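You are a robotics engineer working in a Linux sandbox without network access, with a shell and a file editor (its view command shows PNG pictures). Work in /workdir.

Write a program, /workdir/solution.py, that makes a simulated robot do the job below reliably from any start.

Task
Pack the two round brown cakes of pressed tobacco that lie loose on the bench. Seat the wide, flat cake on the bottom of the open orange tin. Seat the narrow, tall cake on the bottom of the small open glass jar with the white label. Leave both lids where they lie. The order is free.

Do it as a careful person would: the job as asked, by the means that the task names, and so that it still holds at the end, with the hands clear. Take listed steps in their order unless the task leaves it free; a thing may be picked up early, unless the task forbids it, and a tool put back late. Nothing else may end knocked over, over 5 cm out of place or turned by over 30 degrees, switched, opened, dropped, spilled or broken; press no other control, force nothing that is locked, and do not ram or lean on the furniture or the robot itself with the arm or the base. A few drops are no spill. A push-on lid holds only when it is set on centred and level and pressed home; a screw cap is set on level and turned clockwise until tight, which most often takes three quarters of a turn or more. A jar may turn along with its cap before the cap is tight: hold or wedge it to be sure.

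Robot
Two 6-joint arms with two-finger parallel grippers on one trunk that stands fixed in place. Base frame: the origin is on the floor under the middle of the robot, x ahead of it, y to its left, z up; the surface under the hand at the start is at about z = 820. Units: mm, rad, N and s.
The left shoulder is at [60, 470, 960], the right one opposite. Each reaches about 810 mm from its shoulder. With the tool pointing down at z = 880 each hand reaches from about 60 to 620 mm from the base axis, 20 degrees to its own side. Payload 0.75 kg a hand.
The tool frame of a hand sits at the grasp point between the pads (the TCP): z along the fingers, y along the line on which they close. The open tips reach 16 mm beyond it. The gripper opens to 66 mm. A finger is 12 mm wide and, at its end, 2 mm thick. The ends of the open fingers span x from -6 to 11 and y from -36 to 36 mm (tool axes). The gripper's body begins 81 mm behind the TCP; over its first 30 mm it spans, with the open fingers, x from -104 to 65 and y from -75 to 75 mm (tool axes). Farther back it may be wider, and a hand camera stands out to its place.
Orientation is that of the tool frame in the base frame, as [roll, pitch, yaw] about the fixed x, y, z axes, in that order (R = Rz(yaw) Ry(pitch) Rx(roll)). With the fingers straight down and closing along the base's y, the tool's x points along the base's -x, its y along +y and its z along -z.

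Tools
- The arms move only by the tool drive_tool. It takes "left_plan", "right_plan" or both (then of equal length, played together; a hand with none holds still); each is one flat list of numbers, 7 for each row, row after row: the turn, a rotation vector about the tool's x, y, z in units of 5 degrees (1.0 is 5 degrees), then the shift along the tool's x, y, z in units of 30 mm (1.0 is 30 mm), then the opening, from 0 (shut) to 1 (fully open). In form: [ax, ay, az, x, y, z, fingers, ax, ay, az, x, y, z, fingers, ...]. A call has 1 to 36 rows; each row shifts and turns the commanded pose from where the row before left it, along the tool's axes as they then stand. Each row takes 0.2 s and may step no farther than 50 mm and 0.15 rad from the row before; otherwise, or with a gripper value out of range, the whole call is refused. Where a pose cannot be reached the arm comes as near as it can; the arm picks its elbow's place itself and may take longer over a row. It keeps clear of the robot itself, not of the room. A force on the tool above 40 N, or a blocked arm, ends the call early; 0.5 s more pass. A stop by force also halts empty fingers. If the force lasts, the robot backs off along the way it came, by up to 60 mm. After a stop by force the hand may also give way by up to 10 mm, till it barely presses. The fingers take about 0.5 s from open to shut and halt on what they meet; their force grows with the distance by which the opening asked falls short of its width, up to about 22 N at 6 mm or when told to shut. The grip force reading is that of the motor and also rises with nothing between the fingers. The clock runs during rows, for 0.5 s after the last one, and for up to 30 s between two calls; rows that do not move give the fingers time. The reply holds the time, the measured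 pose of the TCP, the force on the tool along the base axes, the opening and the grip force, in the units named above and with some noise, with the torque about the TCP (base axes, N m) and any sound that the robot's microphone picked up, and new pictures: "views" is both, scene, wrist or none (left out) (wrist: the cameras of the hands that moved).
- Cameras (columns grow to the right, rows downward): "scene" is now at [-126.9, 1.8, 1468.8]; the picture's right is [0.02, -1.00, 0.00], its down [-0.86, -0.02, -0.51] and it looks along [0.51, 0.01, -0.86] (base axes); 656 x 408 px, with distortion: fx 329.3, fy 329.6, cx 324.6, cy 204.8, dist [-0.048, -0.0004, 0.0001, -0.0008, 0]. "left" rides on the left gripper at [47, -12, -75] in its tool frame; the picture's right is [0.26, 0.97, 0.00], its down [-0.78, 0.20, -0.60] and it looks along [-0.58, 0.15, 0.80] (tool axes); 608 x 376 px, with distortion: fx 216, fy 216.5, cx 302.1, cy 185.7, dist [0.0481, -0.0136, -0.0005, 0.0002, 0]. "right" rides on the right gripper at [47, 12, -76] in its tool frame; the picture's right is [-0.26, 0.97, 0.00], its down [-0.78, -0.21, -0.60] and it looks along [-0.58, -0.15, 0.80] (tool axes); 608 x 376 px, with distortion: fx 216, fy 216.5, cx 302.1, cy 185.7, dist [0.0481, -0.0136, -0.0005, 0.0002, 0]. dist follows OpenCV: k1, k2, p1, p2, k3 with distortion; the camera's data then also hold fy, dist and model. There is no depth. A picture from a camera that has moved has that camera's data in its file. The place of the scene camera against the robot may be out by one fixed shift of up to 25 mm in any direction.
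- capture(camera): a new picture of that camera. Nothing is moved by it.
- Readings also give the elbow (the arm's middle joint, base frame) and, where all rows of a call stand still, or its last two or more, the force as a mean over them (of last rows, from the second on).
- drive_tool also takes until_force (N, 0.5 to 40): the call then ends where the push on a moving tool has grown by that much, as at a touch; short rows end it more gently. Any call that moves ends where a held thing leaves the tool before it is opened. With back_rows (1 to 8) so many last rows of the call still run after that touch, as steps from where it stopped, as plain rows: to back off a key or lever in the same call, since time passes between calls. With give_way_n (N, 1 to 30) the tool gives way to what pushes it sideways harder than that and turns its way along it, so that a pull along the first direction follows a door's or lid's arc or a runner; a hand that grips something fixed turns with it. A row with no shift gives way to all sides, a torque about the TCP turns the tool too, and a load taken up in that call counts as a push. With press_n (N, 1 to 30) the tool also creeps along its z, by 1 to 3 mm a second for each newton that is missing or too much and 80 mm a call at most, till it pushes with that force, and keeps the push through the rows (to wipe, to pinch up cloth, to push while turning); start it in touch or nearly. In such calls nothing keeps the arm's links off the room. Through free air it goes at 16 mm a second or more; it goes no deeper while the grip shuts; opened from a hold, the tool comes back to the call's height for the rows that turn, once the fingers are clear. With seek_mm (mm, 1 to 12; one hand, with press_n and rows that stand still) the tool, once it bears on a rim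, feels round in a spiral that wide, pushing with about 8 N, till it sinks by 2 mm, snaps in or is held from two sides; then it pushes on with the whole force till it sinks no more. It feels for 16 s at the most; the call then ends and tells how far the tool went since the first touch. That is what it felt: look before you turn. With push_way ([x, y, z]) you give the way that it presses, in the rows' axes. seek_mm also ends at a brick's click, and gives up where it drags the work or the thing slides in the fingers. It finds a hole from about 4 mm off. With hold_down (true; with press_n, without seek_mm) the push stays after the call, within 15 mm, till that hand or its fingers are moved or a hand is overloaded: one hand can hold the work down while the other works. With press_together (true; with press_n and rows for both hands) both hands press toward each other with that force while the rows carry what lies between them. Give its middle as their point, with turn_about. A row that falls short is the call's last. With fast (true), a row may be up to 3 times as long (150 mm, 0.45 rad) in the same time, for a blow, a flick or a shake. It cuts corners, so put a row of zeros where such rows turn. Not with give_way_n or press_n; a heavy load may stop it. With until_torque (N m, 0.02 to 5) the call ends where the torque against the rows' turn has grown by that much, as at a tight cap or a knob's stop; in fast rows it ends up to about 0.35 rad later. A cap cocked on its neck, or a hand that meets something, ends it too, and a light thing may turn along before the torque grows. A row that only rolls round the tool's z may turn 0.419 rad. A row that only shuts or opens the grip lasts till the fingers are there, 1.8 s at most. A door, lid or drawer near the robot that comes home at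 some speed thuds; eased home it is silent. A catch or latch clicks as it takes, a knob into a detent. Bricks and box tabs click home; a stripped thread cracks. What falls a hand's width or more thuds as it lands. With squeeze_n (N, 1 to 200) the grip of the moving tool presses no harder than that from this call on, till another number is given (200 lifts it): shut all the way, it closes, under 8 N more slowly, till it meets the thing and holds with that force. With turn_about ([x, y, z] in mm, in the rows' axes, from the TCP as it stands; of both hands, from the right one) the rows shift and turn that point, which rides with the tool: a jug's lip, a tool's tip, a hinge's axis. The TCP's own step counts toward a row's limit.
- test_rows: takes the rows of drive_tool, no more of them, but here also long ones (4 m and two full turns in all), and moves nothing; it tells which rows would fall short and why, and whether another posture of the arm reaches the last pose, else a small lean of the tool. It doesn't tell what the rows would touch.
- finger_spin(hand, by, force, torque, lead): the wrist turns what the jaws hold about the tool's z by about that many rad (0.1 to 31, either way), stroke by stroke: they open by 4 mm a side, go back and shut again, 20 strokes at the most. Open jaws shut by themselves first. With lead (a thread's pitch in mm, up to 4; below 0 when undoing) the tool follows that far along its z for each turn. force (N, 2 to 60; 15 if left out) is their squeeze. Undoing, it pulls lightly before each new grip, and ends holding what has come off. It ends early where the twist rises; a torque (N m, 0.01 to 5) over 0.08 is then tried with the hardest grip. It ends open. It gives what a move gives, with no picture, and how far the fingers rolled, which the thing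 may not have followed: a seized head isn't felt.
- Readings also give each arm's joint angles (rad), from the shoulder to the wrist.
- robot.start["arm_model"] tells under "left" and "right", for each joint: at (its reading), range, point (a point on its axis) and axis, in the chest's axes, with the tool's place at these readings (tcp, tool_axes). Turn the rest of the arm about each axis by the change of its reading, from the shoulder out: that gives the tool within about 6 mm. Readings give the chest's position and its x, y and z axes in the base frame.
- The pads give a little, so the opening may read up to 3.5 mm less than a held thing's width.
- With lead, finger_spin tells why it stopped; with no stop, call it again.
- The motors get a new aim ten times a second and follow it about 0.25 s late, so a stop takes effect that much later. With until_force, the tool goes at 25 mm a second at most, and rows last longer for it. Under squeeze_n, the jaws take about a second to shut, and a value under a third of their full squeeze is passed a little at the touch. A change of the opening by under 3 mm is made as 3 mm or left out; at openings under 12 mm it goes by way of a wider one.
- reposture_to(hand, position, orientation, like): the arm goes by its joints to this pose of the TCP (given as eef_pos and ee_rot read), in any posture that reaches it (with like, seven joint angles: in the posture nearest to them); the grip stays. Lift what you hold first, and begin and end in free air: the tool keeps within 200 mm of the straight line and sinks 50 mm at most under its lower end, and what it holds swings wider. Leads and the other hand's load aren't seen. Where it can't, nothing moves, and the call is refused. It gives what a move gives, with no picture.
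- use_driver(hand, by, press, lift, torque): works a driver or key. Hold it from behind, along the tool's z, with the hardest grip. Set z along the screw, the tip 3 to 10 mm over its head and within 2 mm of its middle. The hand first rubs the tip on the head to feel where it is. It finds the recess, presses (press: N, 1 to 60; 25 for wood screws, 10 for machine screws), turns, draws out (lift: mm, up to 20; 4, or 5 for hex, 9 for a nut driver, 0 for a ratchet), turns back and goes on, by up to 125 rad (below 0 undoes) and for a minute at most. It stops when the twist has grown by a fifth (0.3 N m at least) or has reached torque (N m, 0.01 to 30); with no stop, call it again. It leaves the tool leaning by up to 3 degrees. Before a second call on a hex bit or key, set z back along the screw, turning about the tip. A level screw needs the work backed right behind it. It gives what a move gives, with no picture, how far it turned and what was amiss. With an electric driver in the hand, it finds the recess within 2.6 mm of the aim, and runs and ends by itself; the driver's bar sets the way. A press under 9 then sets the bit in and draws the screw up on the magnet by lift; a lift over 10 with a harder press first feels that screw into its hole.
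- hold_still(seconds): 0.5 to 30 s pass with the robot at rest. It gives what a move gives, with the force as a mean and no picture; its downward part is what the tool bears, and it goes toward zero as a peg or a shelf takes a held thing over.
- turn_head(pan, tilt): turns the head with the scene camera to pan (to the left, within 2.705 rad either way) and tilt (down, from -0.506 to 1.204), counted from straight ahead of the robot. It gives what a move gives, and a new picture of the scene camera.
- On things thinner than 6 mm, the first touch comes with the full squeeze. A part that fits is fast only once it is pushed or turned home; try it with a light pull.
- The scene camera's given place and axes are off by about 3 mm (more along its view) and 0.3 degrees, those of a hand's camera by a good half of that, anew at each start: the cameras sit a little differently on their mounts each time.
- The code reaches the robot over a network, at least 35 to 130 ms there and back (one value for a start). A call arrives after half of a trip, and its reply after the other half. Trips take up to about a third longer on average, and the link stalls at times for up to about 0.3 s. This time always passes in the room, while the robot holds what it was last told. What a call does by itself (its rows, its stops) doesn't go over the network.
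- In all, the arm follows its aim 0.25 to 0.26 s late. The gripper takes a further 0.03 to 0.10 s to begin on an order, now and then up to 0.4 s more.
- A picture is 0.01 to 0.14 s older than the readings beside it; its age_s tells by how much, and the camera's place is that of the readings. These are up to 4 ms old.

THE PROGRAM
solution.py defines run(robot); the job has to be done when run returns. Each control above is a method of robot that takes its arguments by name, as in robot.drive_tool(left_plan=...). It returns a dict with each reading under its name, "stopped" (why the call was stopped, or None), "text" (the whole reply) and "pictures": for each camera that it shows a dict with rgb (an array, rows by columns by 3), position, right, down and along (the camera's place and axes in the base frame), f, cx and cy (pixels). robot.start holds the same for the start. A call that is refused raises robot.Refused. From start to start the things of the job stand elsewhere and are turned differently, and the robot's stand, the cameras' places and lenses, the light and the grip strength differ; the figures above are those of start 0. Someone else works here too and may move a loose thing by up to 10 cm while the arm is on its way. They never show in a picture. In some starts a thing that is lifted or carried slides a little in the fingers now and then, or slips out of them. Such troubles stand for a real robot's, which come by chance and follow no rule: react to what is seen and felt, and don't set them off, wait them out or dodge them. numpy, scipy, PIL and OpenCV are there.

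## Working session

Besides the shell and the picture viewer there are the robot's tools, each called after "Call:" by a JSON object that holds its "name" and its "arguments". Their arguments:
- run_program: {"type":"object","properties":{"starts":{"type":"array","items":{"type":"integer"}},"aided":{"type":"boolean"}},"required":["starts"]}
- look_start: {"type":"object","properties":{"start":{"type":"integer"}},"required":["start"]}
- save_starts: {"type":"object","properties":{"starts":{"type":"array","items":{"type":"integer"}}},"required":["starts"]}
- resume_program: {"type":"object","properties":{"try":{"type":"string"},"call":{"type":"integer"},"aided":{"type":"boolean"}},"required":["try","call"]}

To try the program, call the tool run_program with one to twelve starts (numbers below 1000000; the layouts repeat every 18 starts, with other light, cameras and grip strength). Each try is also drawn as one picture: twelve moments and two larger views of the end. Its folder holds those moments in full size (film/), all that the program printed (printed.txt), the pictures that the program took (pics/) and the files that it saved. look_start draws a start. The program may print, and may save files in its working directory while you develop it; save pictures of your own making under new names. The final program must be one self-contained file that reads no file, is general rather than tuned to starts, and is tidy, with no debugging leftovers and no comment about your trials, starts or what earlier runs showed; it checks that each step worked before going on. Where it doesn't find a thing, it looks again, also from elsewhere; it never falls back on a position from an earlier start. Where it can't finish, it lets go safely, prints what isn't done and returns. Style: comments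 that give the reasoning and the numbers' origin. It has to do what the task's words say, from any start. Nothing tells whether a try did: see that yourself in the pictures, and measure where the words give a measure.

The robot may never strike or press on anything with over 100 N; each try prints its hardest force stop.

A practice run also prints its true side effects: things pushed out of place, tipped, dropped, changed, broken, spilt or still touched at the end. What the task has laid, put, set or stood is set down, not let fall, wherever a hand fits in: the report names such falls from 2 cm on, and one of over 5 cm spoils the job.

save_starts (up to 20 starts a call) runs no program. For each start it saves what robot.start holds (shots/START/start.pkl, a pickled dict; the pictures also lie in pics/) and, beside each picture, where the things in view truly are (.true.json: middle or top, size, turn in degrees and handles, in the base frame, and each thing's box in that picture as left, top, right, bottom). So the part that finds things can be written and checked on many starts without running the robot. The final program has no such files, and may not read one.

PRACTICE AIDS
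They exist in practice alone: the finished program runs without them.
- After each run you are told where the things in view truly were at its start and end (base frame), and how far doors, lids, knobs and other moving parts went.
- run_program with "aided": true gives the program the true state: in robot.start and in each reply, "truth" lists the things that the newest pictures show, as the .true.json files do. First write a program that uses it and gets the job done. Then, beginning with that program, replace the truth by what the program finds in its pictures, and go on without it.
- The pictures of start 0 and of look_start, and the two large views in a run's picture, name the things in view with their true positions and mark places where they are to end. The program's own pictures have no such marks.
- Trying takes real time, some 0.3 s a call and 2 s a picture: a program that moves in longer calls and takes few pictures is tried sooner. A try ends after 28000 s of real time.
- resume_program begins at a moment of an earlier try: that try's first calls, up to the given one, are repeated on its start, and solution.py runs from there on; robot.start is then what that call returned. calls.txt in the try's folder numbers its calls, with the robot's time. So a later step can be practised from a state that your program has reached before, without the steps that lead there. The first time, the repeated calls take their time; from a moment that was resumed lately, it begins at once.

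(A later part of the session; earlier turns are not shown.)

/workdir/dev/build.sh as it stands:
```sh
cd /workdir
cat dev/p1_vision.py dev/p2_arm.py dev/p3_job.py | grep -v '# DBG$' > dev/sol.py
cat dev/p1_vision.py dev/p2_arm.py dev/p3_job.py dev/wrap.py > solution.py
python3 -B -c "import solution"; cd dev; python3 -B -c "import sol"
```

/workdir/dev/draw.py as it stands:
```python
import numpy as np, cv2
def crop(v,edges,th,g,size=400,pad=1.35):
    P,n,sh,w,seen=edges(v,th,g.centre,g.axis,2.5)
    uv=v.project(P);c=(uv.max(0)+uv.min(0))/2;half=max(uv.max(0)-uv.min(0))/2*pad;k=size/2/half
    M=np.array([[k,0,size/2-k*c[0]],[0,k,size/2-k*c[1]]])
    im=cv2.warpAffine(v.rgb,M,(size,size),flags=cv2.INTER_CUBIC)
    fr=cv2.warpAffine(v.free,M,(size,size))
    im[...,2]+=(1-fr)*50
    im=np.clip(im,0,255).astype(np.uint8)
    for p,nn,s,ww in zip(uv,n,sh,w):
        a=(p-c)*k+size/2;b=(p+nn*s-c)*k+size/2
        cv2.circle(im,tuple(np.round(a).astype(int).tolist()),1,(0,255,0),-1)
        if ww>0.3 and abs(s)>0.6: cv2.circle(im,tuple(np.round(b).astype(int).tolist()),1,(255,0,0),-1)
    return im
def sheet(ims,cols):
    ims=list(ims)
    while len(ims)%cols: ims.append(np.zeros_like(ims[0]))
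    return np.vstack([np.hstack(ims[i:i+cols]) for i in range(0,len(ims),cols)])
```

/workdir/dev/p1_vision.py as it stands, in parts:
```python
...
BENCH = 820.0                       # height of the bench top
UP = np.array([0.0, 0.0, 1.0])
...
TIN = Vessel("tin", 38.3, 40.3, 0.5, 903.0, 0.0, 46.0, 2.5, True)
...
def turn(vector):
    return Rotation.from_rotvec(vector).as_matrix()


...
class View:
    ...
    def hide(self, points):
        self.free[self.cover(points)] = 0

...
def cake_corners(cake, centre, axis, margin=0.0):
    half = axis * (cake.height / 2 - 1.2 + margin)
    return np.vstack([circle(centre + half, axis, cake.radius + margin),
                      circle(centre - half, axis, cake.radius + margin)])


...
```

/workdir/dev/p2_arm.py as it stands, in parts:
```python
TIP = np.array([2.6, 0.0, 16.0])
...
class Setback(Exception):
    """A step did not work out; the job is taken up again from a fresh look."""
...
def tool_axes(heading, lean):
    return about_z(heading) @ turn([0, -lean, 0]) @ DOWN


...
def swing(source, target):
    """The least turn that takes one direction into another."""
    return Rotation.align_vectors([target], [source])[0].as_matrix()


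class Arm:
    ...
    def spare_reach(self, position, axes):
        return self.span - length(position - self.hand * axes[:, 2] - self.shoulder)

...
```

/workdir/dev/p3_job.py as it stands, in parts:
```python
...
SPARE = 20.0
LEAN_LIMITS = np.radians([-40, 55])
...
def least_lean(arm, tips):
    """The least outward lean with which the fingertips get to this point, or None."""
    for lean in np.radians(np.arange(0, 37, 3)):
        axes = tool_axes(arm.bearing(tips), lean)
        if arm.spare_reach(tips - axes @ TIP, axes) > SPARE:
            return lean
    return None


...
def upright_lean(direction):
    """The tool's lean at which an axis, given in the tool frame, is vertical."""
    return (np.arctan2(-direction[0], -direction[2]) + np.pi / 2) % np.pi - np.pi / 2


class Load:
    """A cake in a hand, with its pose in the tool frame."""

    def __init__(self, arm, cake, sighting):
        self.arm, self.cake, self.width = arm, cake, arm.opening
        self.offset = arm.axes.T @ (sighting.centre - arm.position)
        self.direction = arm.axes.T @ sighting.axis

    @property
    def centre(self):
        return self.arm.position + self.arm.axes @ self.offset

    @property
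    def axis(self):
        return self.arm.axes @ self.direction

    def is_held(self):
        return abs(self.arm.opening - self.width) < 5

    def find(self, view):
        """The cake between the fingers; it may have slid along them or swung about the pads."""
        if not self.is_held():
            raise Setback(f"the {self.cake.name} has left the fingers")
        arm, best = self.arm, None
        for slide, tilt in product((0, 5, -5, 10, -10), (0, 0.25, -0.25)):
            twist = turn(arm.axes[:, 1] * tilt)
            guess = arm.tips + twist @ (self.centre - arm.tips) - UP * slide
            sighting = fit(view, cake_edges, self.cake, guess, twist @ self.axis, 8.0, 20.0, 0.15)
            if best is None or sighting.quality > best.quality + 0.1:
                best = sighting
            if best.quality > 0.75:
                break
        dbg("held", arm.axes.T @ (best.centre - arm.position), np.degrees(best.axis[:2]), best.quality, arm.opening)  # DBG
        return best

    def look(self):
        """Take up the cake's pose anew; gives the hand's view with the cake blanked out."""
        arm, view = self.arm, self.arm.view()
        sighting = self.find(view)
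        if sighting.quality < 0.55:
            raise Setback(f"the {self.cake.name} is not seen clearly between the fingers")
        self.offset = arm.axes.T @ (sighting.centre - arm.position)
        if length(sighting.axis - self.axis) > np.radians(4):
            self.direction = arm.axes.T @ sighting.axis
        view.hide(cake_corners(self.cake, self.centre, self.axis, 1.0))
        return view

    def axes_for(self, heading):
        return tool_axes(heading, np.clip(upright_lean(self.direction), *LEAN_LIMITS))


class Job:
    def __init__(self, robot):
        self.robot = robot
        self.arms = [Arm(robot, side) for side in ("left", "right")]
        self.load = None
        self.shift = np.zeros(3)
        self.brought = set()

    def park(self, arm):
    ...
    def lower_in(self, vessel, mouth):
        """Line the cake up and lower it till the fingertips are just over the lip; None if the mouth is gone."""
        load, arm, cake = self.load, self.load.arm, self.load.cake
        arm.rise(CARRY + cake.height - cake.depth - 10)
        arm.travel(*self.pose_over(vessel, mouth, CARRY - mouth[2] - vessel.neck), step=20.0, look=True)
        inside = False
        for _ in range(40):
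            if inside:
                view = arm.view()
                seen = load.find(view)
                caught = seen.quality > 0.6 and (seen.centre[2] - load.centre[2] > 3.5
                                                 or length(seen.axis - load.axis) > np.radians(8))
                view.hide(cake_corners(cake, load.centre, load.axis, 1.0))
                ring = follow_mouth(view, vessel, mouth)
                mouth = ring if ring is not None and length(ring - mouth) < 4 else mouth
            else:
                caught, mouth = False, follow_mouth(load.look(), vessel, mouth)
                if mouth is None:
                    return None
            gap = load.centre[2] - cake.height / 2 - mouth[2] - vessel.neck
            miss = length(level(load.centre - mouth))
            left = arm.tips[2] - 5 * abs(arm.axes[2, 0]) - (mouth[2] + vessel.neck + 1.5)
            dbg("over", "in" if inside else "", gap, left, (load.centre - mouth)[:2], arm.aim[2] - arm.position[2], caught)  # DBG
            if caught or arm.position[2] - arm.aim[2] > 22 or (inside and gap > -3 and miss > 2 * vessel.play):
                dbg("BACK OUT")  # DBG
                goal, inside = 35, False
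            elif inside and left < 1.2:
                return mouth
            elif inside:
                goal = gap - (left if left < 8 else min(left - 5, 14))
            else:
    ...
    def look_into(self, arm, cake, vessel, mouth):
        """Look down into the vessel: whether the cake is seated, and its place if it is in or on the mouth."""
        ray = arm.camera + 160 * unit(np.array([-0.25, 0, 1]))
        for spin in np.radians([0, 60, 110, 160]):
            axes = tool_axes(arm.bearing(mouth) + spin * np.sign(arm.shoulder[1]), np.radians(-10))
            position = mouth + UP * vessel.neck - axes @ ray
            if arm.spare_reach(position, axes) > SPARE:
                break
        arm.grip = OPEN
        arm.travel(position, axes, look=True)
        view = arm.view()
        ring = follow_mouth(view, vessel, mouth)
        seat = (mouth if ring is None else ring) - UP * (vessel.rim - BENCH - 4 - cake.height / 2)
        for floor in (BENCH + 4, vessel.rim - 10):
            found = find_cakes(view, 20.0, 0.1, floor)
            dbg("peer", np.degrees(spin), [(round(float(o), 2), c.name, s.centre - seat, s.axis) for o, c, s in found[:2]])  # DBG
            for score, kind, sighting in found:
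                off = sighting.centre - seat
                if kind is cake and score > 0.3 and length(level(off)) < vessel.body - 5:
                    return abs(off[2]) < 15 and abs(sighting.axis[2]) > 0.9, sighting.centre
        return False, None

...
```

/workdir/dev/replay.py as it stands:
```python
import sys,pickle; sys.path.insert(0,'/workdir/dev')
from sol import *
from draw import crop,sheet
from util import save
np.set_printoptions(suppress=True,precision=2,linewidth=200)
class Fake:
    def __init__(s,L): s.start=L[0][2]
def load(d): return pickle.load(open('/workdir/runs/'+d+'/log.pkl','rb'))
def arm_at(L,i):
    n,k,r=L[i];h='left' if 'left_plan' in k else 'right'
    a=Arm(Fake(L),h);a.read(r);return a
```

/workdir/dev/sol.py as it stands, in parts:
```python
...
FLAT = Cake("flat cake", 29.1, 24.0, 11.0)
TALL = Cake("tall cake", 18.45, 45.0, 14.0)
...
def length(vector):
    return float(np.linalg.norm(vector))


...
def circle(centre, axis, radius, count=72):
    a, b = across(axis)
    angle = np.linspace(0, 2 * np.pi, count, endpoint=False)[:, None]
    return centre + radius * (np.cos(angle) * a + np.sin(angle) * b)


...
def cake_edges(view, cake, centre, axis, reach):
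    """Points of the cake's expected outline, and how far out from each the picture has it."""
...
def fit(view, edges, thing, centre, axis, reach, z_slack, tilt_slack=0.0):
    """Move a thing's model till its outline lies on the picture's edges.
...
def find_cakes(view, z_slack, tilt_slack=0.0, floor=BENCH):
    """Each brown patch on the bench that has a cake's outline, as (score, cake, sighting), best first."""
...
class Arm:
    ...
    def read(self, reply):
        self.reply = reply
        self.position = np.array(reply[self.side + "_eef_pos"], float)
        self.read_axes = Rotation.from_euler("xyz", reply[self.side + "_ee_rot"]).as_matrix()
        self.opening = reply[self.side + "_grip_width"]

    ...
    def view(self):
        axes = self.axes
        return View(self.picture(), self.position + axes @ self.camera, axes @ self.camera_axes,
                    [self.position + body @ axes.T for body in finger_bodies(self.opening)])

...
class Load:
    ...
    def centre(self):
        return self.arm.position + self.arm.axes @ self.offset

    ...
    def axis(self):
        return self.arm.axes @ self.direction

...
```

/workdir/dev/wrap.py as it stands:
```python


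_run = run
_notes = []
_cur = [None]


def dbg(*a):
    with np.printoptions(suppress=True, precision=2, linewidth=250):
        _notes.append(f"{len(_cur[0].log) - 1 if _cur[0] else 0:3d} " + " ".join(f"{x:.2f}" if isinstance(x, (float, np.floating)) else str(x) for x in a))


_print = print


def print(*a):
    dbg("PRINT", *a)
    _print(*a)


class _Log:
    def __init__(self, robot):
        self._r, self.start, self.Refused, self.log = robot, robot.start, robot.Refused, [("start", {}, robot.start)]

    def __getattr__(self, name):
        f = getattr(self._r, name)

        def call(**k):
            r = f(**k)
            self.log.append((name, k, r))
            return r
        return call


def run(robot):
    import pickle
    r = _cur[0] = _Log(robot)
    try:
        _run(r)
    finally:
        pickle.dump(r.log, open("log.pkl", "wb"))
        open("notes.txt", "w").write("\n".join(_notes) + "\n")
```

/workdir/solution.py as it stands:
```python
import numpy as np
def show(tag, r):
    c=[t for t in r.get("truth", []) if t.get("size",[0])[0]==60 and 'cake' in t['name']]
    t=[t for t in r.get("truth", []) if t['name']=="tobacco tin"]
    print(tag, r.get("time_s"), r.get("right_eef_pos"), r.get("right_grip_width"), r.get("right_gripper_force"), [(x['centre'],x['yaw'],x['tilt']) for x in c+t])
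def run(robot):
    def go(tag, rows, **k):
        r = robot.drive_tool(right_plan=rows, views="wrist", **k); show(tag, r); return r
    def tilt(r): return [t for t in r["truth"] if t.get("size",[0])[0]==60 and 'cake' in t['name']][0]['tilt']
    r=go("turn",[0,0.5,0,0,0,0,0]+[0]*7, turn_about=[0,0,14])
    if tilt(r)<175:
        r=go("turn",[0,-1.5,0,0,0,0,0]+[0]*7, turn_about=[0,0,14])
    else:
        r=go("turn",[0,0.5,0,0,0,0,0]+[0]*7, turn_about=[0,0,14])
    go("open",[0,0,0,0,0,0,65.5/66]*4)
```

View /tmp/b.png

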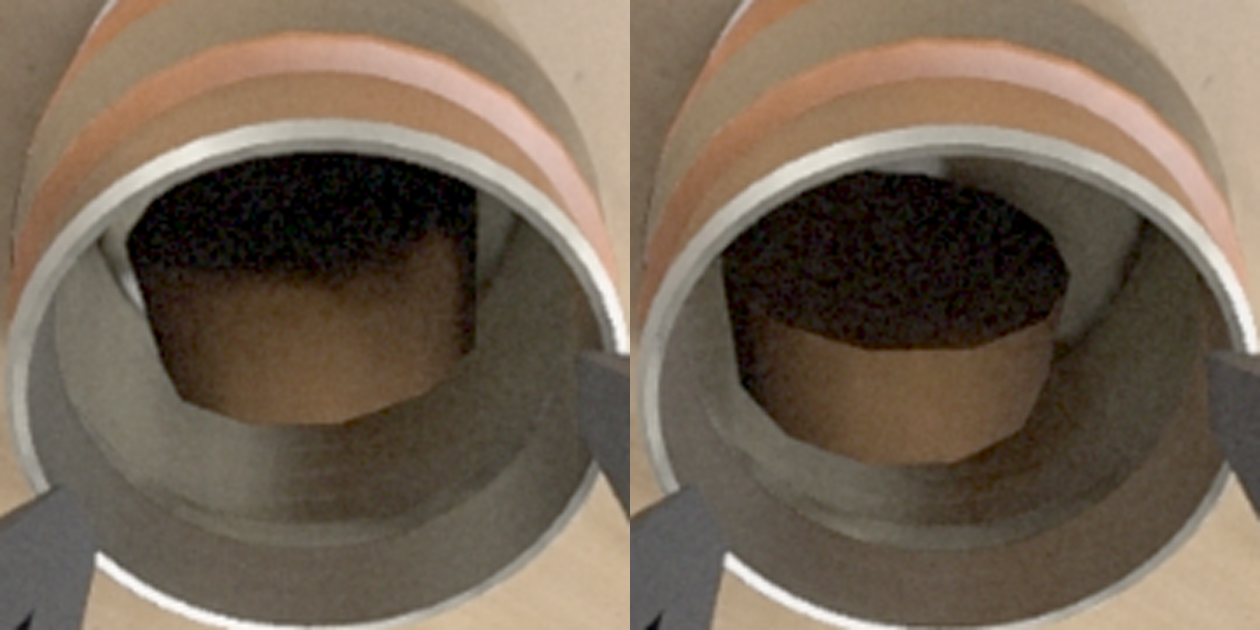

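```bash
cd /workdir/dev; cat > t14.py <<'E'
from replay import *
import sol,glob
data={'flat':[],'tall':[]}
for d in sorted(glob.glob('/workdir/runs/008_*')):
    name=d.split('/')[-1]
    if name=='008_start11': continue
    lines=open(d+'/notes.txt').read().split('\n');L=load(name)
    idx=[int(l.split()[0]) for l in lines if ' near ' in l or ' hover ' in l]
    held=[int(l.split()[0]) for l in lines if ' held ' in l]
    seq=[]
    for i in idx+[h for h in held if h-1 in idx]:
        a=arm_at(L,i);v=a.view()
        f=[x for x in find_cakes(v,15.,.1) if x[0]>.6]
        if f: data[f[0][1].name[:4]].append((name,i,v,f[0][2],a))
print({k:len(v) for k,v in data.items()})
def ev(cake,items):
    q=[];res=[];ax=[]
    for name,i,v,s,a in items:
        s=fit(v,cake_edges,cake,s.centre,s.axis,3.,30.,.2)
        P,n,sh,w,seen=cake_edges(v,cake,s.centre,s.axis,2.5)
        d=length(s.centre-v.position)
        q.append(s.quality);res.append(np.sum(w*np.minimum(sh**2,2.))/w.sum());ax.append([d,*np.degrees(s.axis[:2]),s.centre[2]])
    return np.mean(q),np.mean(res),np.array(ax)
for key,cake in(('flat',FLAT),('tall',TALL)):
  for taper in (0,.3,.6,.9):
    for cut in (0,.6,1.2):
        def cc(cake,centre,axis,margin=0.):
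            half=axis*(cake.height/2-cut+margin)
            return np.vstack([circle(centre+half,axis,cake.radius-taper+margin),circle(centre-half,axis,cake.radius+taper+margin)])
        sol.cake_corners=cc
        q,r,ax=ev(cake,data[key])
        # drift of tilt and height between far and near views, within a run
        names=np.array([x[0] for x in data[key]]);dev=[]
        for n in set(names):
            A=ax[names==n];far=A[A[:,0]>150];near=A[A[:,0]<115]
            if len(far) and len(near): dev.append(near.mean(0)[1:]-far.mean(0)[1:])
        print(key,taper,cut,round(q,3),round(r,3),np.mean(dev,0),np.std(dev,0))
E
python3 t14.py
```

```text
{'flat': 53, 'tall': 46}
flat 0 0 0.922 0.373 [-2.14 -0.   -0.92] [0.37 0.9  0.41]
flat 0 0.6 0.927 0.363 [-2.14 -0.02 -0.88] [0.39 0.98 0.41]
flat 0 1.2 0.933 0.352 [-2.07 -0.1  -0.79] [0.52 1.1  0.4 ]
flat 0.3 0 0.921 0.384 [-0.99 -0.14 -1.98] [1.49 1.04 0.36]
flat 0.3 0.6 0.927 0.373 [-0.75  0.43 -1.9 ] [1.62 0.9  0.32]
flat 0.3 1.2 0.936 0.358 [-0.74  0.59 -1.81] [1.49 0.94 0.31]
flat 0.6 0 0.913 0.413 [-0.14 -0.23 -3.2 ] [2.06 1.6  0.38]
flat 0.6 0.6 0.915 0.409 [ 0.85  0.02 -3.01] [2.26 1.03 0.35]
flat 0.6 1.2 0.912 0.401 [ 1.93  0.63 -2.7 ] [3.09 1.16 0.28]
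flat 0.9 0 0.9 0.442 [ 2.34 -0.13 -4.37] [5.19 2.6  0.32]
flat 0.9 0.6 0.902 0.441 [ 4.63 -0.06 -4.22] [3.93 2.37 0.35]
flat 0.9 1.2 0.901 0.449 [ 5.37  0.79 -4.01] [3.25 2.32 0.24]
tall 0 0 0.997 0.14 [-0.83 -0.08 -0.69] [0.33 0.37 0.27]
tall 0 0.6 0.998 0.131 [-0.69 -0.12 -0.64] [0.34 0.35 0.3 ]
tall 0 1.2 0.997 0.123 [-0.45 -0.14 -0.63] [0.35 0.34 0.27]
tall 0.3 0 0.999 0.108 [-0.92 -0.03 -2.08] [0.26 0.44 0.15]
tall 0.3 0.6 0.999 0.107 [-0.73 -0.07 -2.15] [0.22 0.32 0.23]
tall 0.3 1.2 0.999 0.109 [-0.47 -0.11 -2.15] [0.27 0.25 0.23]
tall 0.6 0 0.999 0.111 [-0.98  0.01 -3.58] [0.25 0.52 0.27]
tall 0.6 0.6 0.999 0.119 [-0.77 -0.03 -3.58] [0.25 0.42 0.27]
tall 0.6 1.2 0.998 0.132 [-0.51 -0.08 -3.59] [0.26 0.32 0.29]
tall 0.9 0 0.998 0.148 [-1.05  0.02 -5.02] [0.23 0.66 0.35]
tall 0.9 0.6 0.995 0.169 [-0.83 -0.04 -5.05] [0.22 0.56 0.37]
tall 0.9 1.2 0.99 0.196 [-0.6  -0.11 -5.05] [0.22 0.45 0.38]
```

```bash
cd /workdir/dev; python3 - <<'E'
s=open('p3_job.py').read()
def rep(a,b):
    global s
    assert s.count(a)==1,(s.count(a),a)
    s=s.replace(a,b)
rep('''        if arm.spare_reach(tips - axes @ TIP, axes) > SPARE:
            return lean''','''        if arm.spare_reach(tips - axes @ TIP, axes) > SPARE + 40 * (1 - lean / np.radians(36)):
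            return lean''')
a=s.index('class Load:');b=s.index('class Job:')
s=s[:a]+'''class Load:
    """A cake in a hand, with its pose in the tool frame."""

    def __init__(self, arm, cake, sighting):
        self.arm, self.cake, self.width = arm, cake, arm.opening
        self.offset = arm.axes.T @ (sighting.centre - arm.position)
        self.direction = self.seeming = arm.axes.T @ sighting.axis
        self.seeming = arm.axes.T @ self.find(arm.view()).axis

    @property
    def centre(self):
        return self.arm.position + self.arm.axes @ self.offset

    @property
    def axis(self):
        return self.arm.axes @ self.direction

    def is_held(self):
        return abs(self.arm.opening - self.width) < 5

    def find(self, view):
        """The cake between the fingers; it may have slid along them or swung about the pads."""
        if not self.is_held():
            raise Setback(f"the {self.cake.name} has left the fingers")
        arm, best = self.arm, None
        for slide, tilt in product((0, 5, -5, 10, -10), (0, 0.25, -0.25)):
            twist = turn(arm.axes[:, 1] * tilt)
            guess = arm.tips + twist @ (self.centre - arm.tips) - UP * slide
            sighting = fit(view, cake_edges, self.cake, guess, twist @ arm.axes @ self.seeming, 8.0, 20.0, 0.15)
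            if best is None or sighting.quality > best.quality + 0.1:
                best = sighting
            if best.quality > 0.75:
                break
        dbg("held", arm.axes.T @ (best.centre - arm.position), np.degrees((arm.axes.T @ best.axis - self.seeming)[:2]), best.quality, arm.opening)  # DBG
        return best

    def swung(self, sighting):
        return length(self.arm.axes.T @ sighting.axis - self.seeming)

    def look(self):
        """Take up the cake's pose anew; gives the hand's view with the cake blanked out."""
        arm, view = self.arm, self.arm.view()
        sighting = self.find(view)
        if sighting.quality < 0.55:
            raise Setback(f"the {self.cake.name} is not seen clearly between the fingers")
        self.offset = arm.axes.T @ (sighting.centre - arm.position)
        if self.swung(sighting) > np.radians(4):
            dbg("SWUNG")  # DBG
            seen = arm.axes.T @ sighting.axis
            self.direction, self.seeming = swing(self.seeming, seen) @ self.direction, seen
        view.hide(cake_corners(self.cake, self.centre, self.axis, 1.0))
        return view

    def is_caught(self, view):
        """Whether something has pushed the cake up or over since the last look."""
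        sighting = self.find(view)
        return sighting.quality > 0.6 and (sighting.centre[2] - self.centre[2] > 3.5
                                           or self.swung(sighting) > np.radians(9))

    def axes_for(self, heading):
        """Tool axes with this heading that bring the cake upright, as far as the hand may lean."""
        axes = tool_axes(heading, np.clip(upright_lean(self.direction), *LEAN_LIMITS))
        axis = axes @ self.direction
        return swing(axis * np.sign(axis[2]), UP) @ axes if abs(axis[2]) > 0.99 else axes


'''+s[b:]
rep('''                seen = load.find(view)
                caught = seen.quality > 0.6 and (seen.centre[2] - load.centre[2] > 3.5
                                                 or length(seen.axis - load.axis) > np.radians(8))
''','''                caught = load.is_caught(view)
''')
rep('''(load.centre - mouth)[:2], arm.aim[2] - arm.position[2], caught)  # DBG''','''(load.centre - mouth)[:2], arm.aim[2] - arm.position[2], caught, "tilt", np.degrees(load.axis[:2]), true(arm, cake, vessel))  # DBG''')
rep('''        for floor in (BENCH + 4, vessel.rim - 10):
            found = find_cakes(view, 20.0, 0.1, floor)
''','''        best = max((fit(view, cake_edges, cake, guess, UP, 5.0, 20.0)
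                    for guess in np.vstack([seat, circle(seat, UP, 10.0, 6)])), key=lambda s: s.quality)
        dbg("peer", np.degrees(spin), best.quality, best.centre - seat, true(arm, cake, vessel))  # DBG
        if best.quality > 0.6 and abs(best.centre[2] - seat[2]) < 10:
            return True, best.centre
        for floor in (BENCH + 4, vessel.rim - 10):
            found = find_cakes(view, 20.0, 0.1, floor)
''')
rep("return abs(off[2]) < 15 and abs(sighting.axis[2]) > 0.9, sighting.centre","return False, sighting.centre")
open('p3_job.py','w').write(s)
w=open('wrap.py').read()
w=w.replace('''_print = print
''','''def true(arm, cake, vessel):
    T = {(round(t["size"][0]), round(t["size"][2])): t for t in arm.reply.get("truth", []) if "centre" in t and "size" in t}
    c, v = T.get((60, 24) if cake is FLAT else (38, 45)), T.get((92, 83) if vessel is TIN else (66, 88))
    if c and v:
        return f"TRUE miss {np.subtract(c['centre'], v['centre'])[:2]} gap {c['centre'][2] - cake.height / 2 - vessel.rim - vessel.neck} tilt {c['tilt']}"
    return ""


_print = print
''')
open('wrap.py','w').write(w)
E
sh build.sh
```

```text
(no output)
```

Call:
{"name": "run_program", "arguments": {"starts": [103,104,105,106,107,116], "aided": true}}

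```text
start 103: the program ran to its end; ended at 105 s after 64 calls; force stops 0; side effects: none; picture: runs/013_start103/film.png
truly, at the start (base frame, mm): pressed tobacco cake middle [352.0, -190.0, 832.0], turned 134.0 degrees; pressed tobacco cake middle [268.0, 206.0, 842.0], turned 73.0 degrees; jar top [419.0, 140.0, 824.0], turned -170.0 degrees; tobacco tin middle [362.0, -20.0, 861.0], turned 162.0 degrees; sample jar middle [419.0, 140.0, 864.0], turned -170.0 degrees; second flip-top pack lid middle [560.0, 237.0, 915.0], turned to -0.0 degrees (shut 0.0, open 130.0); cigarette middle [520.0, 117.0, 828.0], turned -89.0 degrees; lid middle [420.0, 367.0, 827.0], turned -90.0 degrees; flip-top pack middle [560.0, 237.0, 860.0], turned -98.0 degrees; flip-top pack lid middle [580.0, 320.0, 904.0], turned to 115.0 degrees (shut 0.0, open 130.0); cigarette middle [543.0, 117.0, 828.0], turned -88.0 degrees; tobacco pouch middle [554.0, -100.0, 826.0]; flip-top pack middle [550.0, 317.0, 860.0], turned -85.0 degrees; cigarette tray middle [555.0, 117.0, 829.0], turned -90.0 degrees; cigarette middle [566.0, 117.0, 828.0], turned -91.0 degrees; torn cigarette middle [589.0, 117.0, 828.0], turned -87.0 degrees
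truly, at the end (base frame, mm): pressed tobacco cake middle [359.0, -27.0, 836.0], turned 149.0 degrees; pressed tobacco cake middle [433.0, 146.0, 846.0], turned 90.0 degrees; jar top [425.0, 143.0, 824.0], turned -170.0 degrees; lid middle [420.0, 367.0, 827.0], turned -90.0 degrees; sample jar middle [425.0, 143.0, 864.0], turned -170.0 degrees; second flip-top pack lid middle [560.0, 237.0, 915.0], turned to -0.0 degrees (shut 0.0, open 130.0); flip-top pack lid middle [580.0, 320.0, 904.0], turned to 115.0 degrees (shut 0.0, open 130.0); flip-top pack middle [550.0, 317.0, 860.0], turned -85.0 degrees; flip-top pack middle [560.0, 237.0, 860.0], turned -98.0 degrees; lid middle [550.0, -280.0, 827.0], turned -90.0 degrees; tobacco tin middle [362.0, -20.0, 861.0], turned 163.0 degrees; cigarette pack middle [555.0, 417.0, 831.0], turned -87.0 degrees; cigarette middle [520.0, 117.0, 828.0], turned -89.0 degrees; cigarette middle [543.0, 117.0, 828.0], turned -88.0 degrees; stationery drawer middle [417.0, -298.0, 702.0], slid to 0.0 (shut 0.0, open 348.0); cigarette tray middle [555.0, 117.0, 829.0], turned -90.0 degrees
truly, parts that move: second flip-top pack lid turns from 0 (shut) to 130 (open) degrees: -0 at the start, -0 to -0 on the way, -0 at the end; flip-top pack lid turns from 0 (shut) to 130 (open) degrees: 115 at the start, 115 to 115 on the way, 115 at the end; pouch sealer timer dial turns from 0 (shut) to 120 (open) degrees: 0 at the start, 0 to 0 on the way, 0 at the end; stationery drawer slides from 0 (shut) to 348 (open) mm: 0 at the start, 0 to 0 on the way, 0 at the end; pouch drawer slides from 0 (shut) to 348 (open) mm: 0 at the start, 0 to 0 on the way, 0 at the end; film wrapper power switch turns from 0 (shut) to 90 (open) degrees: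 0 at the start, 0 to 0 on the way, 0 at the end
left arm stopped: stopped in row 8 (left hand): the held thing left the tool; the commanded pose is now the measured one

start 104: the program ran to its end; ended at 84 s after 51 calls; force stops 0; side effects: none; picture: runs/013_start104/film.png
truly, at the start (base frame, mm): pressed tobacco cake middle [389.0, -209.0, 832.0], turned -133.0 degrees; tin open top [322.0, -8.0, 824.0], turned 165.0 degrees; pressed tobacco cake middle [334.0, 234.0, 842.0], turned -19.0 degrees; jar top [428.0, 206.0, 824.0], turned -52.0 degrees; tobacco tin middle [322.0, -8.0, 861.0], turned 165.0 degrees; sample jar middle [428.0, 206.0, 864.0], turned -52.0 degrees; second flip-top pack lid middle [560.0, 250.0, 915.0], turned to -0.0 degrees (shut 0.0, open 130.0); lid middle [420.0, 380.0, 827.0], turned -90.0 degrees; flip-top pack lid middle [580.0, 333.0, 904.0], turned to 115.0 degrees (shut 0.0, open 130.0); flip-top pack middle [550.0, 330.0, 860.0], turned -85.0 degrees; flip-top pack middle [560.0, 250.0, 860.0], turned -98.0 degrees; cigarette middle [520.0, 130.0, 828.0], turned -89.0 degrees; cigarette pack middle [555.0, 430.0, 831.0], turned -87.0 degrees; cigarette middle [543.0, 130.0, 828.0], turned -88.0 degrees; tobacco pouch middle [554.0, -100.0, 826.0]; cigarette tray middle [555.0, 130.0, 829.0], turned -90.0 degrees
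truly, at the end (base frame, mm): pressed tobacco cake middle [319.0, -12.0, 836.0], turned -111.0 degrees; tin open top [322.0, -8.0, 824.0], turned 165.0 degrees; pressed tobacco cake middle [427.0, 206.0, 846.0], turned 0.0 degrees; jar top [428.0, 206.0, 824.0], turned -52.0 degrees; sample jar middle [428.0, 206.0, 864.0], turned -52.0 degrees; lid middle [420.0, 380.0, 827.0], turned -90.0 degrees; second flip-top pack lid middle [560.0, 250.0, 915.0], turned to -0.0 degrees (shut 0.0, open 130.0); flip-top pack lid middle [580.0, 333.0, 904.0], turned to 115.0 degrees (shut 0.0, open 130.0); flip-top pack middle [550.0, 330.0, 860.0], turned -85.0 degrees; flip-top pack middle [560.0, 250.0, 860.0], turned -98.0 degrees; lid middle [550.0, -280.0, 827.0], turned -90.0 degrees; cigarette middle [520.0, 130.0, 828.0], turned -89.0 degrees; tobacco tin middle [322.0, -8.0, 861.0], turned 165.0 degrees; cigarette pack middle [555.0, 430.0, 831.0], turned -87.0 degrees; cigarette middle [543.0, 130.0, 828.0], turned -88.0 degrees; cigarette tray middle [555.0, 130.0, 829.0], turned -90.0 degrees
truly, parts that move: second flip-top pack lid turns from 0 (shut) to 130 (open) degrees: -0 at the start, -0 to -0 on the way, -0 at the end; flip-top pack lid turns from 0 (shut) to 130 (open) degrees: 115 at the start, 115 to 115 on the way, 115 at the end; stationery drawer slides from 0 (shut) to 348 (open) mm: 0 at the start, 0 to 0 on the way, 0 at the end; pouch sealer timer dial turns from 0 (shut) to 120 (open) degrees: 0 at the start, 0 to 0 on the way, 0 at the end; pouch drawer slides from 0 (shut) to 348 (open) mm: 0 at the start, 0 to 0 on the way, 0 at the end; film wrapper power switch turns from 0 (shut) to 90 (open) degrees: 0 at the start, 0 to 0 on the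 way, 0 at the end
the tall cake is no longer where it was

start 105: the program ran to its end; ended at 110 s after 69 calls; force stops 0; side effects: none; picture: runs/013_start105/film.png
truly, at the start (base frame, mm): pressed tobacco cake middle [392.0, -216.0, 832.0], turned 84.0 degrees; tin open top [441.0, -100.0, 824.0], turned -156.0 degrees; pressed tobacco cake middle [457.0, 195.0, 842.0], turned 67.0 degrees; sample jar middle [404.0, 37.0, 864.0], turned -55.0 degrees; second flip-top pack lid middle [527.0, 200.0, 915.0], turned to -0.0 degrees (shut 0.0, open 130.0); tobacco tin middle [441.0, -100.0, 861.0], turned -156.0 degrees; cigarette middle [487.0, 80.0, 828.0], turned -89.0 degrees; flip-top pack middle [527.0, 200.0, 860.0], turned -98.0 degrees; lid middle [387.0, 330.0, 827.0], turned -90.0 degrees; cigarette middle [510.0, 80.0, 828.0], turned -88.0 degrees; flip-top pack lid middle [547.0, 283.0, 904.0], turned to 115.0 degrees (shut 0.0, open 130.0); flip-top pack middle [517.0, 280.0, 860.0], turned -85.0 degrees; cigarette tray middle [522.0, 80.0, 829.0], turned -90.0 degrees; cigarette middle [533.0, 80.0, 828.0], turned -91.0 degrees; torn cigarette middle [556.0, 80.0, 828.0], turned -87.0 degrees; cigarette pack middle [522.0, 380.0, 831.0], turned -87.0 degrees
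truly, at the end (base frame, mm): pressed tobacco cake middle [433.0, -105.0, 836.0], turned 98.0 degrees; pressed tobacco cake middle [405.0, 36.0, 846.0], turned 30.0 degrees; jar top [404.0, 37.0, 824.0], turned -55.0 degrees; lid middle [387.0, 330.0, 827.0], turned -90.0 degrees; second flip-top pack lid middle [527.0, 200.0, 915.0], turned to -0.0 degrees (shut 0.0, open 130.0); flip-top pack lid middle [547.0, 283.0, 904.0], turned to 115.0 degrees (shut 0.0, open 130.0); flip-top pack middle [517.0, 280.0, 860.0], turned -85.0 degrees; flip-top pack middle [527.0, 200.0, 860.0], turned -98.0 degrees; tobacco tin middle [441.0, -100.0, 861.0], turned -156.0 degrees; cigarette pack middle [522.0, 380.0, 831.0], turned -87.0 degrees; sample jar middle [404.0, 37.0, 864.0], turned -55.0 degrees; cigarette pack middle [522.0, 465.0, 831.0], turned -94.0 degrees; cigarette middle [487.0, 80.0, 828.0], turned -89.0 degrees; lid middle [600.0, -280.0, 827.0], turned -90.0 degrees; cigarette middle [510.0, 80.0, 828.0], turned -88.0 degrees; cigarette tray middle [522.0, 80.0, 829.0], turned -90.0 degrees
truly, parts that move: second flip-top pack lid turns from 0 (shut) to 130 (open) degrees: -0 at the start, -0 to -0 on the way, -0 at the end; flip-top pack lid turns from 0 (shut) to 130 (open) degrees: 115 at the start, 115 to 115 on the way, 115 at the end; stationery drawer slides from 0 (shut) to 348 (open) mm: 0 at the start, 0 to 0 on the way, 0 at the end; pouch sealer timer dial turns from 0 (shut) to 120 (open) degrees: 0 at the start, 0 to 0 on the way, 0 at the end; bench scale tare button slides from 0 (shut) to 2 (open) mm: -0 at the start, -0 to -0 on the way, -0 at the end; pouch drawer slides from 0 (shut) to 348 (open) mm: 0 at the start, 0 to 0 on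 the way, 0 at the end
the flat cake is no longer where it was

start 106: the program ran to its end; ended at 75 s after 46 calls; force stops 0; side effects: none; picture: runs/013_start106/film.png
truly, at the start (base frame, mm): pressed tobacco cake middle [441.0, -145.0, 832.0], turned 149.0 degrees; tin open top [405.0, 31.0, 824.0], turned -100.0 degrees; pressed tobacco cake middle [288.0, 401.0, 842.0], turned -65.0 degrees; jar top [305.0, 238.0, 824.0], turned 141.0 degrees; tobacco tin middle [405.0, 31.0, 861.0], turned -100.0 degrees; sample jar middle [305.0, 238.0, 864.0], turned 141.0 degrees; lid middle [420.0, 414.0, 827.0], turned -90.0 degrees; tobacco pouch middle [554.0, -50.0, 826.0]; second flip-top pack lid middle [560.0, 284.0, 915.0], turned to -0.0 degrees (shut 0.0, open 130.0); flip-top pack lid middle [580.0, 367.0, 904.0], turned to 115.0 degrees (shut 0.0, open 130.0); flip-top pack middle [550.0, 364.0, 860.0], turned -85.0 degrees; flip-top pack middle [560.0, 284.0, 860.0], turned -98.0 degrees; pouch sealer timer dial middle [618.0, -100.0, 845.0], turned to 0.0 degrees (shut 0.0, open 120.0); lid middle [550.0, -230.0, 827.0], turned -90.0 degrees; cigarette middle [520.0, 164.0, 828.0], turned -89.0 degrees; cigarette middle [543.0, 164.0, 828.0], turned -88.0 degrees
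truly, at the end (base frame, mm): pressed tobacco cake middle [405.0, 25.0, 836.0], turned 179.0 degrees; pressed tobacco cake middle [306.0, 239.0, 846.0], turned -93.0 degrees; jar top [311.0, 238.0, 824.0], turned 140.0 degrees; sample jar middle [311.0, 238.0, 864.0], turned 140.0 degrees; tobacco tin middle [406.0, 30.0, 861.0], turned -100.0 degrees; lid middle [550.0, -230.0, 827.0], turned -90.0 degrees; tobacco pouch middle [554.0, -50.0, 826.0]; lid middle [420.0, 414.0, 827.0], turned -90.0 degrees; pouch sealer timer dial middle [618.0, -100.0, 845.0], turned to 0.0 degrees (shut 0.0, open 120.0); second flip-top pack lid middle [560.0, 284.0, 915.0], turned to -0.0 degrees (shut 0.0, open 130.0); flip-top pack lid middle [580.0, 367.0, 904.0], turned to 115.0 degrees (shut 0.0, open 130.0); flip-top pack middle [550.0, 364.0, 860.0], turned -85.0 degrees; flip-top pack middle [560.0, 284.0, 860.0], turned -98.0 degrees; cigarette middle [520.0, 164.0, 828.0], turned -89.0 degrees; stationery drawer middle [417.0, -248.0, 702.0], slid to 0.0 (shut 0.0, open 348.0); cigarette middle [543.0, 164.0, 828.0], turned -88.0 degrees
truly, parts that move: second flip-top pack lid turns from 0 (shut) to 130 (open) degrees: -0 at the start, -0 to -0 on the way, -0 at the end; flip-top pack lid turns from 0 (shut) to 130 (open) degrees: 115 at the start, 115 to 115 on the way, 115 at the end; pouch sealer timer dial turns from 0 (shut) to 120 (open) degrees: 0 at the start, 0 to 0 on the way, 0 at the end; stationery drawer slides from 0 (shut) to 348 (open) mm: 0 at the start, 0 to 0 on the way, 0 at the end; film wrapper power switch turns from 0 (shut) to 90 (open) degrees: 0 at the start, 0 to 0 on the way, 0 at the end; pouch drawer slides from 0 (shut) to 348 (open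) mm: 0 at the start, 0 to 0 on the way, 0 at the end

start 107: the program ran to its end; ended at 109 s after 63 calls; force stops 0; side effects: none; picture: runs/013_start107/film.png
truly, at the start (base frame, mm): pressed tobacco cake middle [274.0, -166.0, 832.0], turned -56.0 degrees; tin open top [374.0, -44.0, 824.0], turned 138.0 degrees; pressed tobacco cake middle [292.0, 162.0, 842.0], turned 14.0 degrees; jar top [338.0, 265.0, 824.0], turned 81.0 degrees; tobacco tin middle [374.0, -44.0, 861.0], turned 138.0 degrees; sample jar middle [338.0, 265.0, 864.0], turned 81.0 degrees; second flip-top pack lid middle [560.0, 241.0, 915.0], turned to -0.0 degrees (shut 0.0, open 130.0); cigarette middle [520.0, 121.0, 828.0], turned -89.0 degrees; lid middle [420.0, 371.0, 827.0], turned -90.0 degrees; flip-top pack middle [560.0, 241.0, 860.0], turned -98.0 degrees; cigarette middle [543.0, 121.0, 828.0], turned -88.0 degrees; flip-top pack lid middle [580.0, 324.0, 904.0], turned to 115.0 degrees (shut 0.0, open 130.0); cigarette tray middle [555.0, 121.0, 829.0], turned -90.0 degrees; flip-top pack middle [550.0, 321.0, 860.0], turned -85.0 degrees; cigarette middle [566.0, 121.0, 828.0], turned -91.0 degrees; tobacco pouch middle [554.0, -100.0, 826.0]
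truly, at the end (base frame, mm): pressed tobacco cake middle [375.0, -41.0, 836.0], turned -48.0 degrees; tin open top [374.0, -44.0, 824.0], turned 138.0 degrees; pressed tobacco cake middle [338.0, 265.0, 846.0], turned 59.0 degrees; jar top [338.0, 265.0, 824.0], turned 81.0 degrees; sample jar middle [338.0, 265.0, 864.0], turned 81.0 degrees; lid middle [420.0, 371.0, 827.0], turned -90.0 degrees; second flip-top pack lid middle [560.0, 241.0, 915.0], turned to -0.0 degrees (shut 0.0, open 130.0); flip-top pack lid middle [580.0, 324.0, 904.0], turned to 115.0 degrees (shut 0.0, open 130.0); flip-top pack middle [550.0, 321.0, 860.0], turned -85.0 degrees; flip-top pack middle [560.0, 241.0, 860.0], turned -98.0 degrees; tobacco tin middle [374.0, -44.0, 861.0], turned 138.0 degrees; lid middle [550.0, -280.0, 827.0], turned -90.0 degrees; cigarette pack middle [555.0, 421.0, 831.0], turned -87.0 degrees; cigarette middle [520.0, 121.0, 828.0], turned -89.0 degrees; cigarette middle [543.0, 121.0, 828.0], turned -88.0 degrees; cigarette tray middle [555.0, 121.0, 829.0], turned -90.0 degrees
truly, parts that move: second flip-top pack lid turns from 0 (shut) to 130 (open) degrees: -0 at the start, -0 to -0 on the way, -0 at the end; flip-top pack lid turns from 0 (shut) to 130 (open) degrees: 115 at the start, 115 to 115 on the way, 115 at the end; stationery drawer slides from 0 (shut) to 348 (open) mm: 0 at the start, 0 to 0 on the way, 0 at the end; pouch sealer timer dial turns from 0 (shut) to 120 (open) degrees: 0 at the start, 0 to 0 on the way, 0 at the end; pouch drawer slides from 0 (shut) to 348 (open) mm: 0 at the start, 0 to 0 on the way, 0 at the end
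the flat cake is no longer where it was
left arm stopped: stopped in row 7 (left hand): the held thing left the tool; the commanded pose is now the measured one

start 116: the program ran to its end; ended at 78 s after 45 calls; force stops 0; side effects: none; picture: runs/013_start116/film.png
truly, at the start (base frame, mm): pressed tobacco cake middle [276.0, -274.0, 832.0], turned -166.0 degrees; pressed tobacco cake middle [269.0, 64.0, 842.0], turned -41.0 degrees; jar top [383.0, 129.0, 824.0], turned 72.0 degrees; sample jar middle [383.0, 129.0, 864.0], turned 72.0 degrees; tobacco tin middle [373.0, -32.0, 861.0], turned -54.0 degrees; second flip-top pack lid middle [510.0, 150.0, 915.0], turned to -0.0 degrees (shut 0.0, open 130.0); cigarette middle [470.0, 30.0, 828.0], turned -89.0 degrees; tobacco pouch middle [554.0, -150.0, 826.0]; lid middle [550.0, -330.0, 827.0], turned -90.0 degrees; flip-top pack middle [510.0, 150.0, 860.0], turned -98.0 degrees; lid middle [370.0, 280.0, 827.0], turned -90.0 degrees; cigarette middle [493.0, 30.0, 828.0], turned -88.0 degrees; flip-top pack lid middle [530.0, 233.0, 904.0], turned to 115.0 degrees (shut 0.0, open 130.0); flip-top pack middle [500.0, 230.0, 860.0], turned -85.0 degrees; cigarette tray middle [505.0, 30.0, 829.0], turned -90.0 degrees; pouch sealer timer dial middle [618.0, -200.0, 845.0], turned to 0.0 degrees (shut 0.0, open 120.0)
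truly, at the end (base frame, mm): pressed tobacco cake middle [373.0, -32.0, 836.0], turned -155.0 degrees; pressed tobacco cake middle [384.0, 127.0, 846.0], turned -25.0 degrees; jar top [383.0, 129.0, 824.0], turned 72.0 degrees; lid middle [370.0, 280.0, 827.0], turned -90.0 degrees; flip-top pack lid middle [530.0, 233.0, 904.0], turned to 115.0 degrees (shut 0.0, open 130.0); sample jar middle [383.0, 129.0, 864.0], turned 72.0 degrees; second flip-top pack lid middle [510.0, 150.0, 915.0], turned to -0.0 degrees (shut 0.0, open 130.0); flip-top pack middle [500.0, 230.0, 860.0], turned -85.0 degrees; cigarette pack middle [505.0, 330.0, 831.0], turned -87.0 degrees; flip-top pack middle [510.0, 150.0, 860.0], turned -98.0 degrees; cigarette pack middle [505.0, 415.0, 831.0], turned -94.0 degrees; lid middle [550.0, -330.0, 827.0], turned -90.0 degrees; tobacco tin middle [373.0, -32.0, 861.0], turned -54.0 degrees; cigarette pack middle [505.0, 500.0, 831.0], turned -93.0 degrees; tobacco pouch middle [554.0, -150.0, 826.0]; cigarette middle [470.0, 30.0, 828.0], turned -89.0 degrees
truly, parts that move: second flip-top pack lid turns from 0 (shut) to 130 (open) degrees: -0 at the start, -0 to -0 on the way, -0 at the end; flip-top pack lid turns from 0 (shut) to 130 (open) degrees: 115 at the start, 115 to 115 on the way, 115 at the end; pouch sealer timer dial turns from 0 (shut) to 120 (open) degrees: 0 at the start, 0 to 0 on the way, 0 at the end; stationery drawer slides from 0 (shut) to 348 (open) mm: 0 at the start, 0 to 0 on the way, 0 at the end; pouch drawer slides from 0 (shut) to 348 (open) mm: 0 at the start, 0 to 0 on the way, 0 at the end
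```

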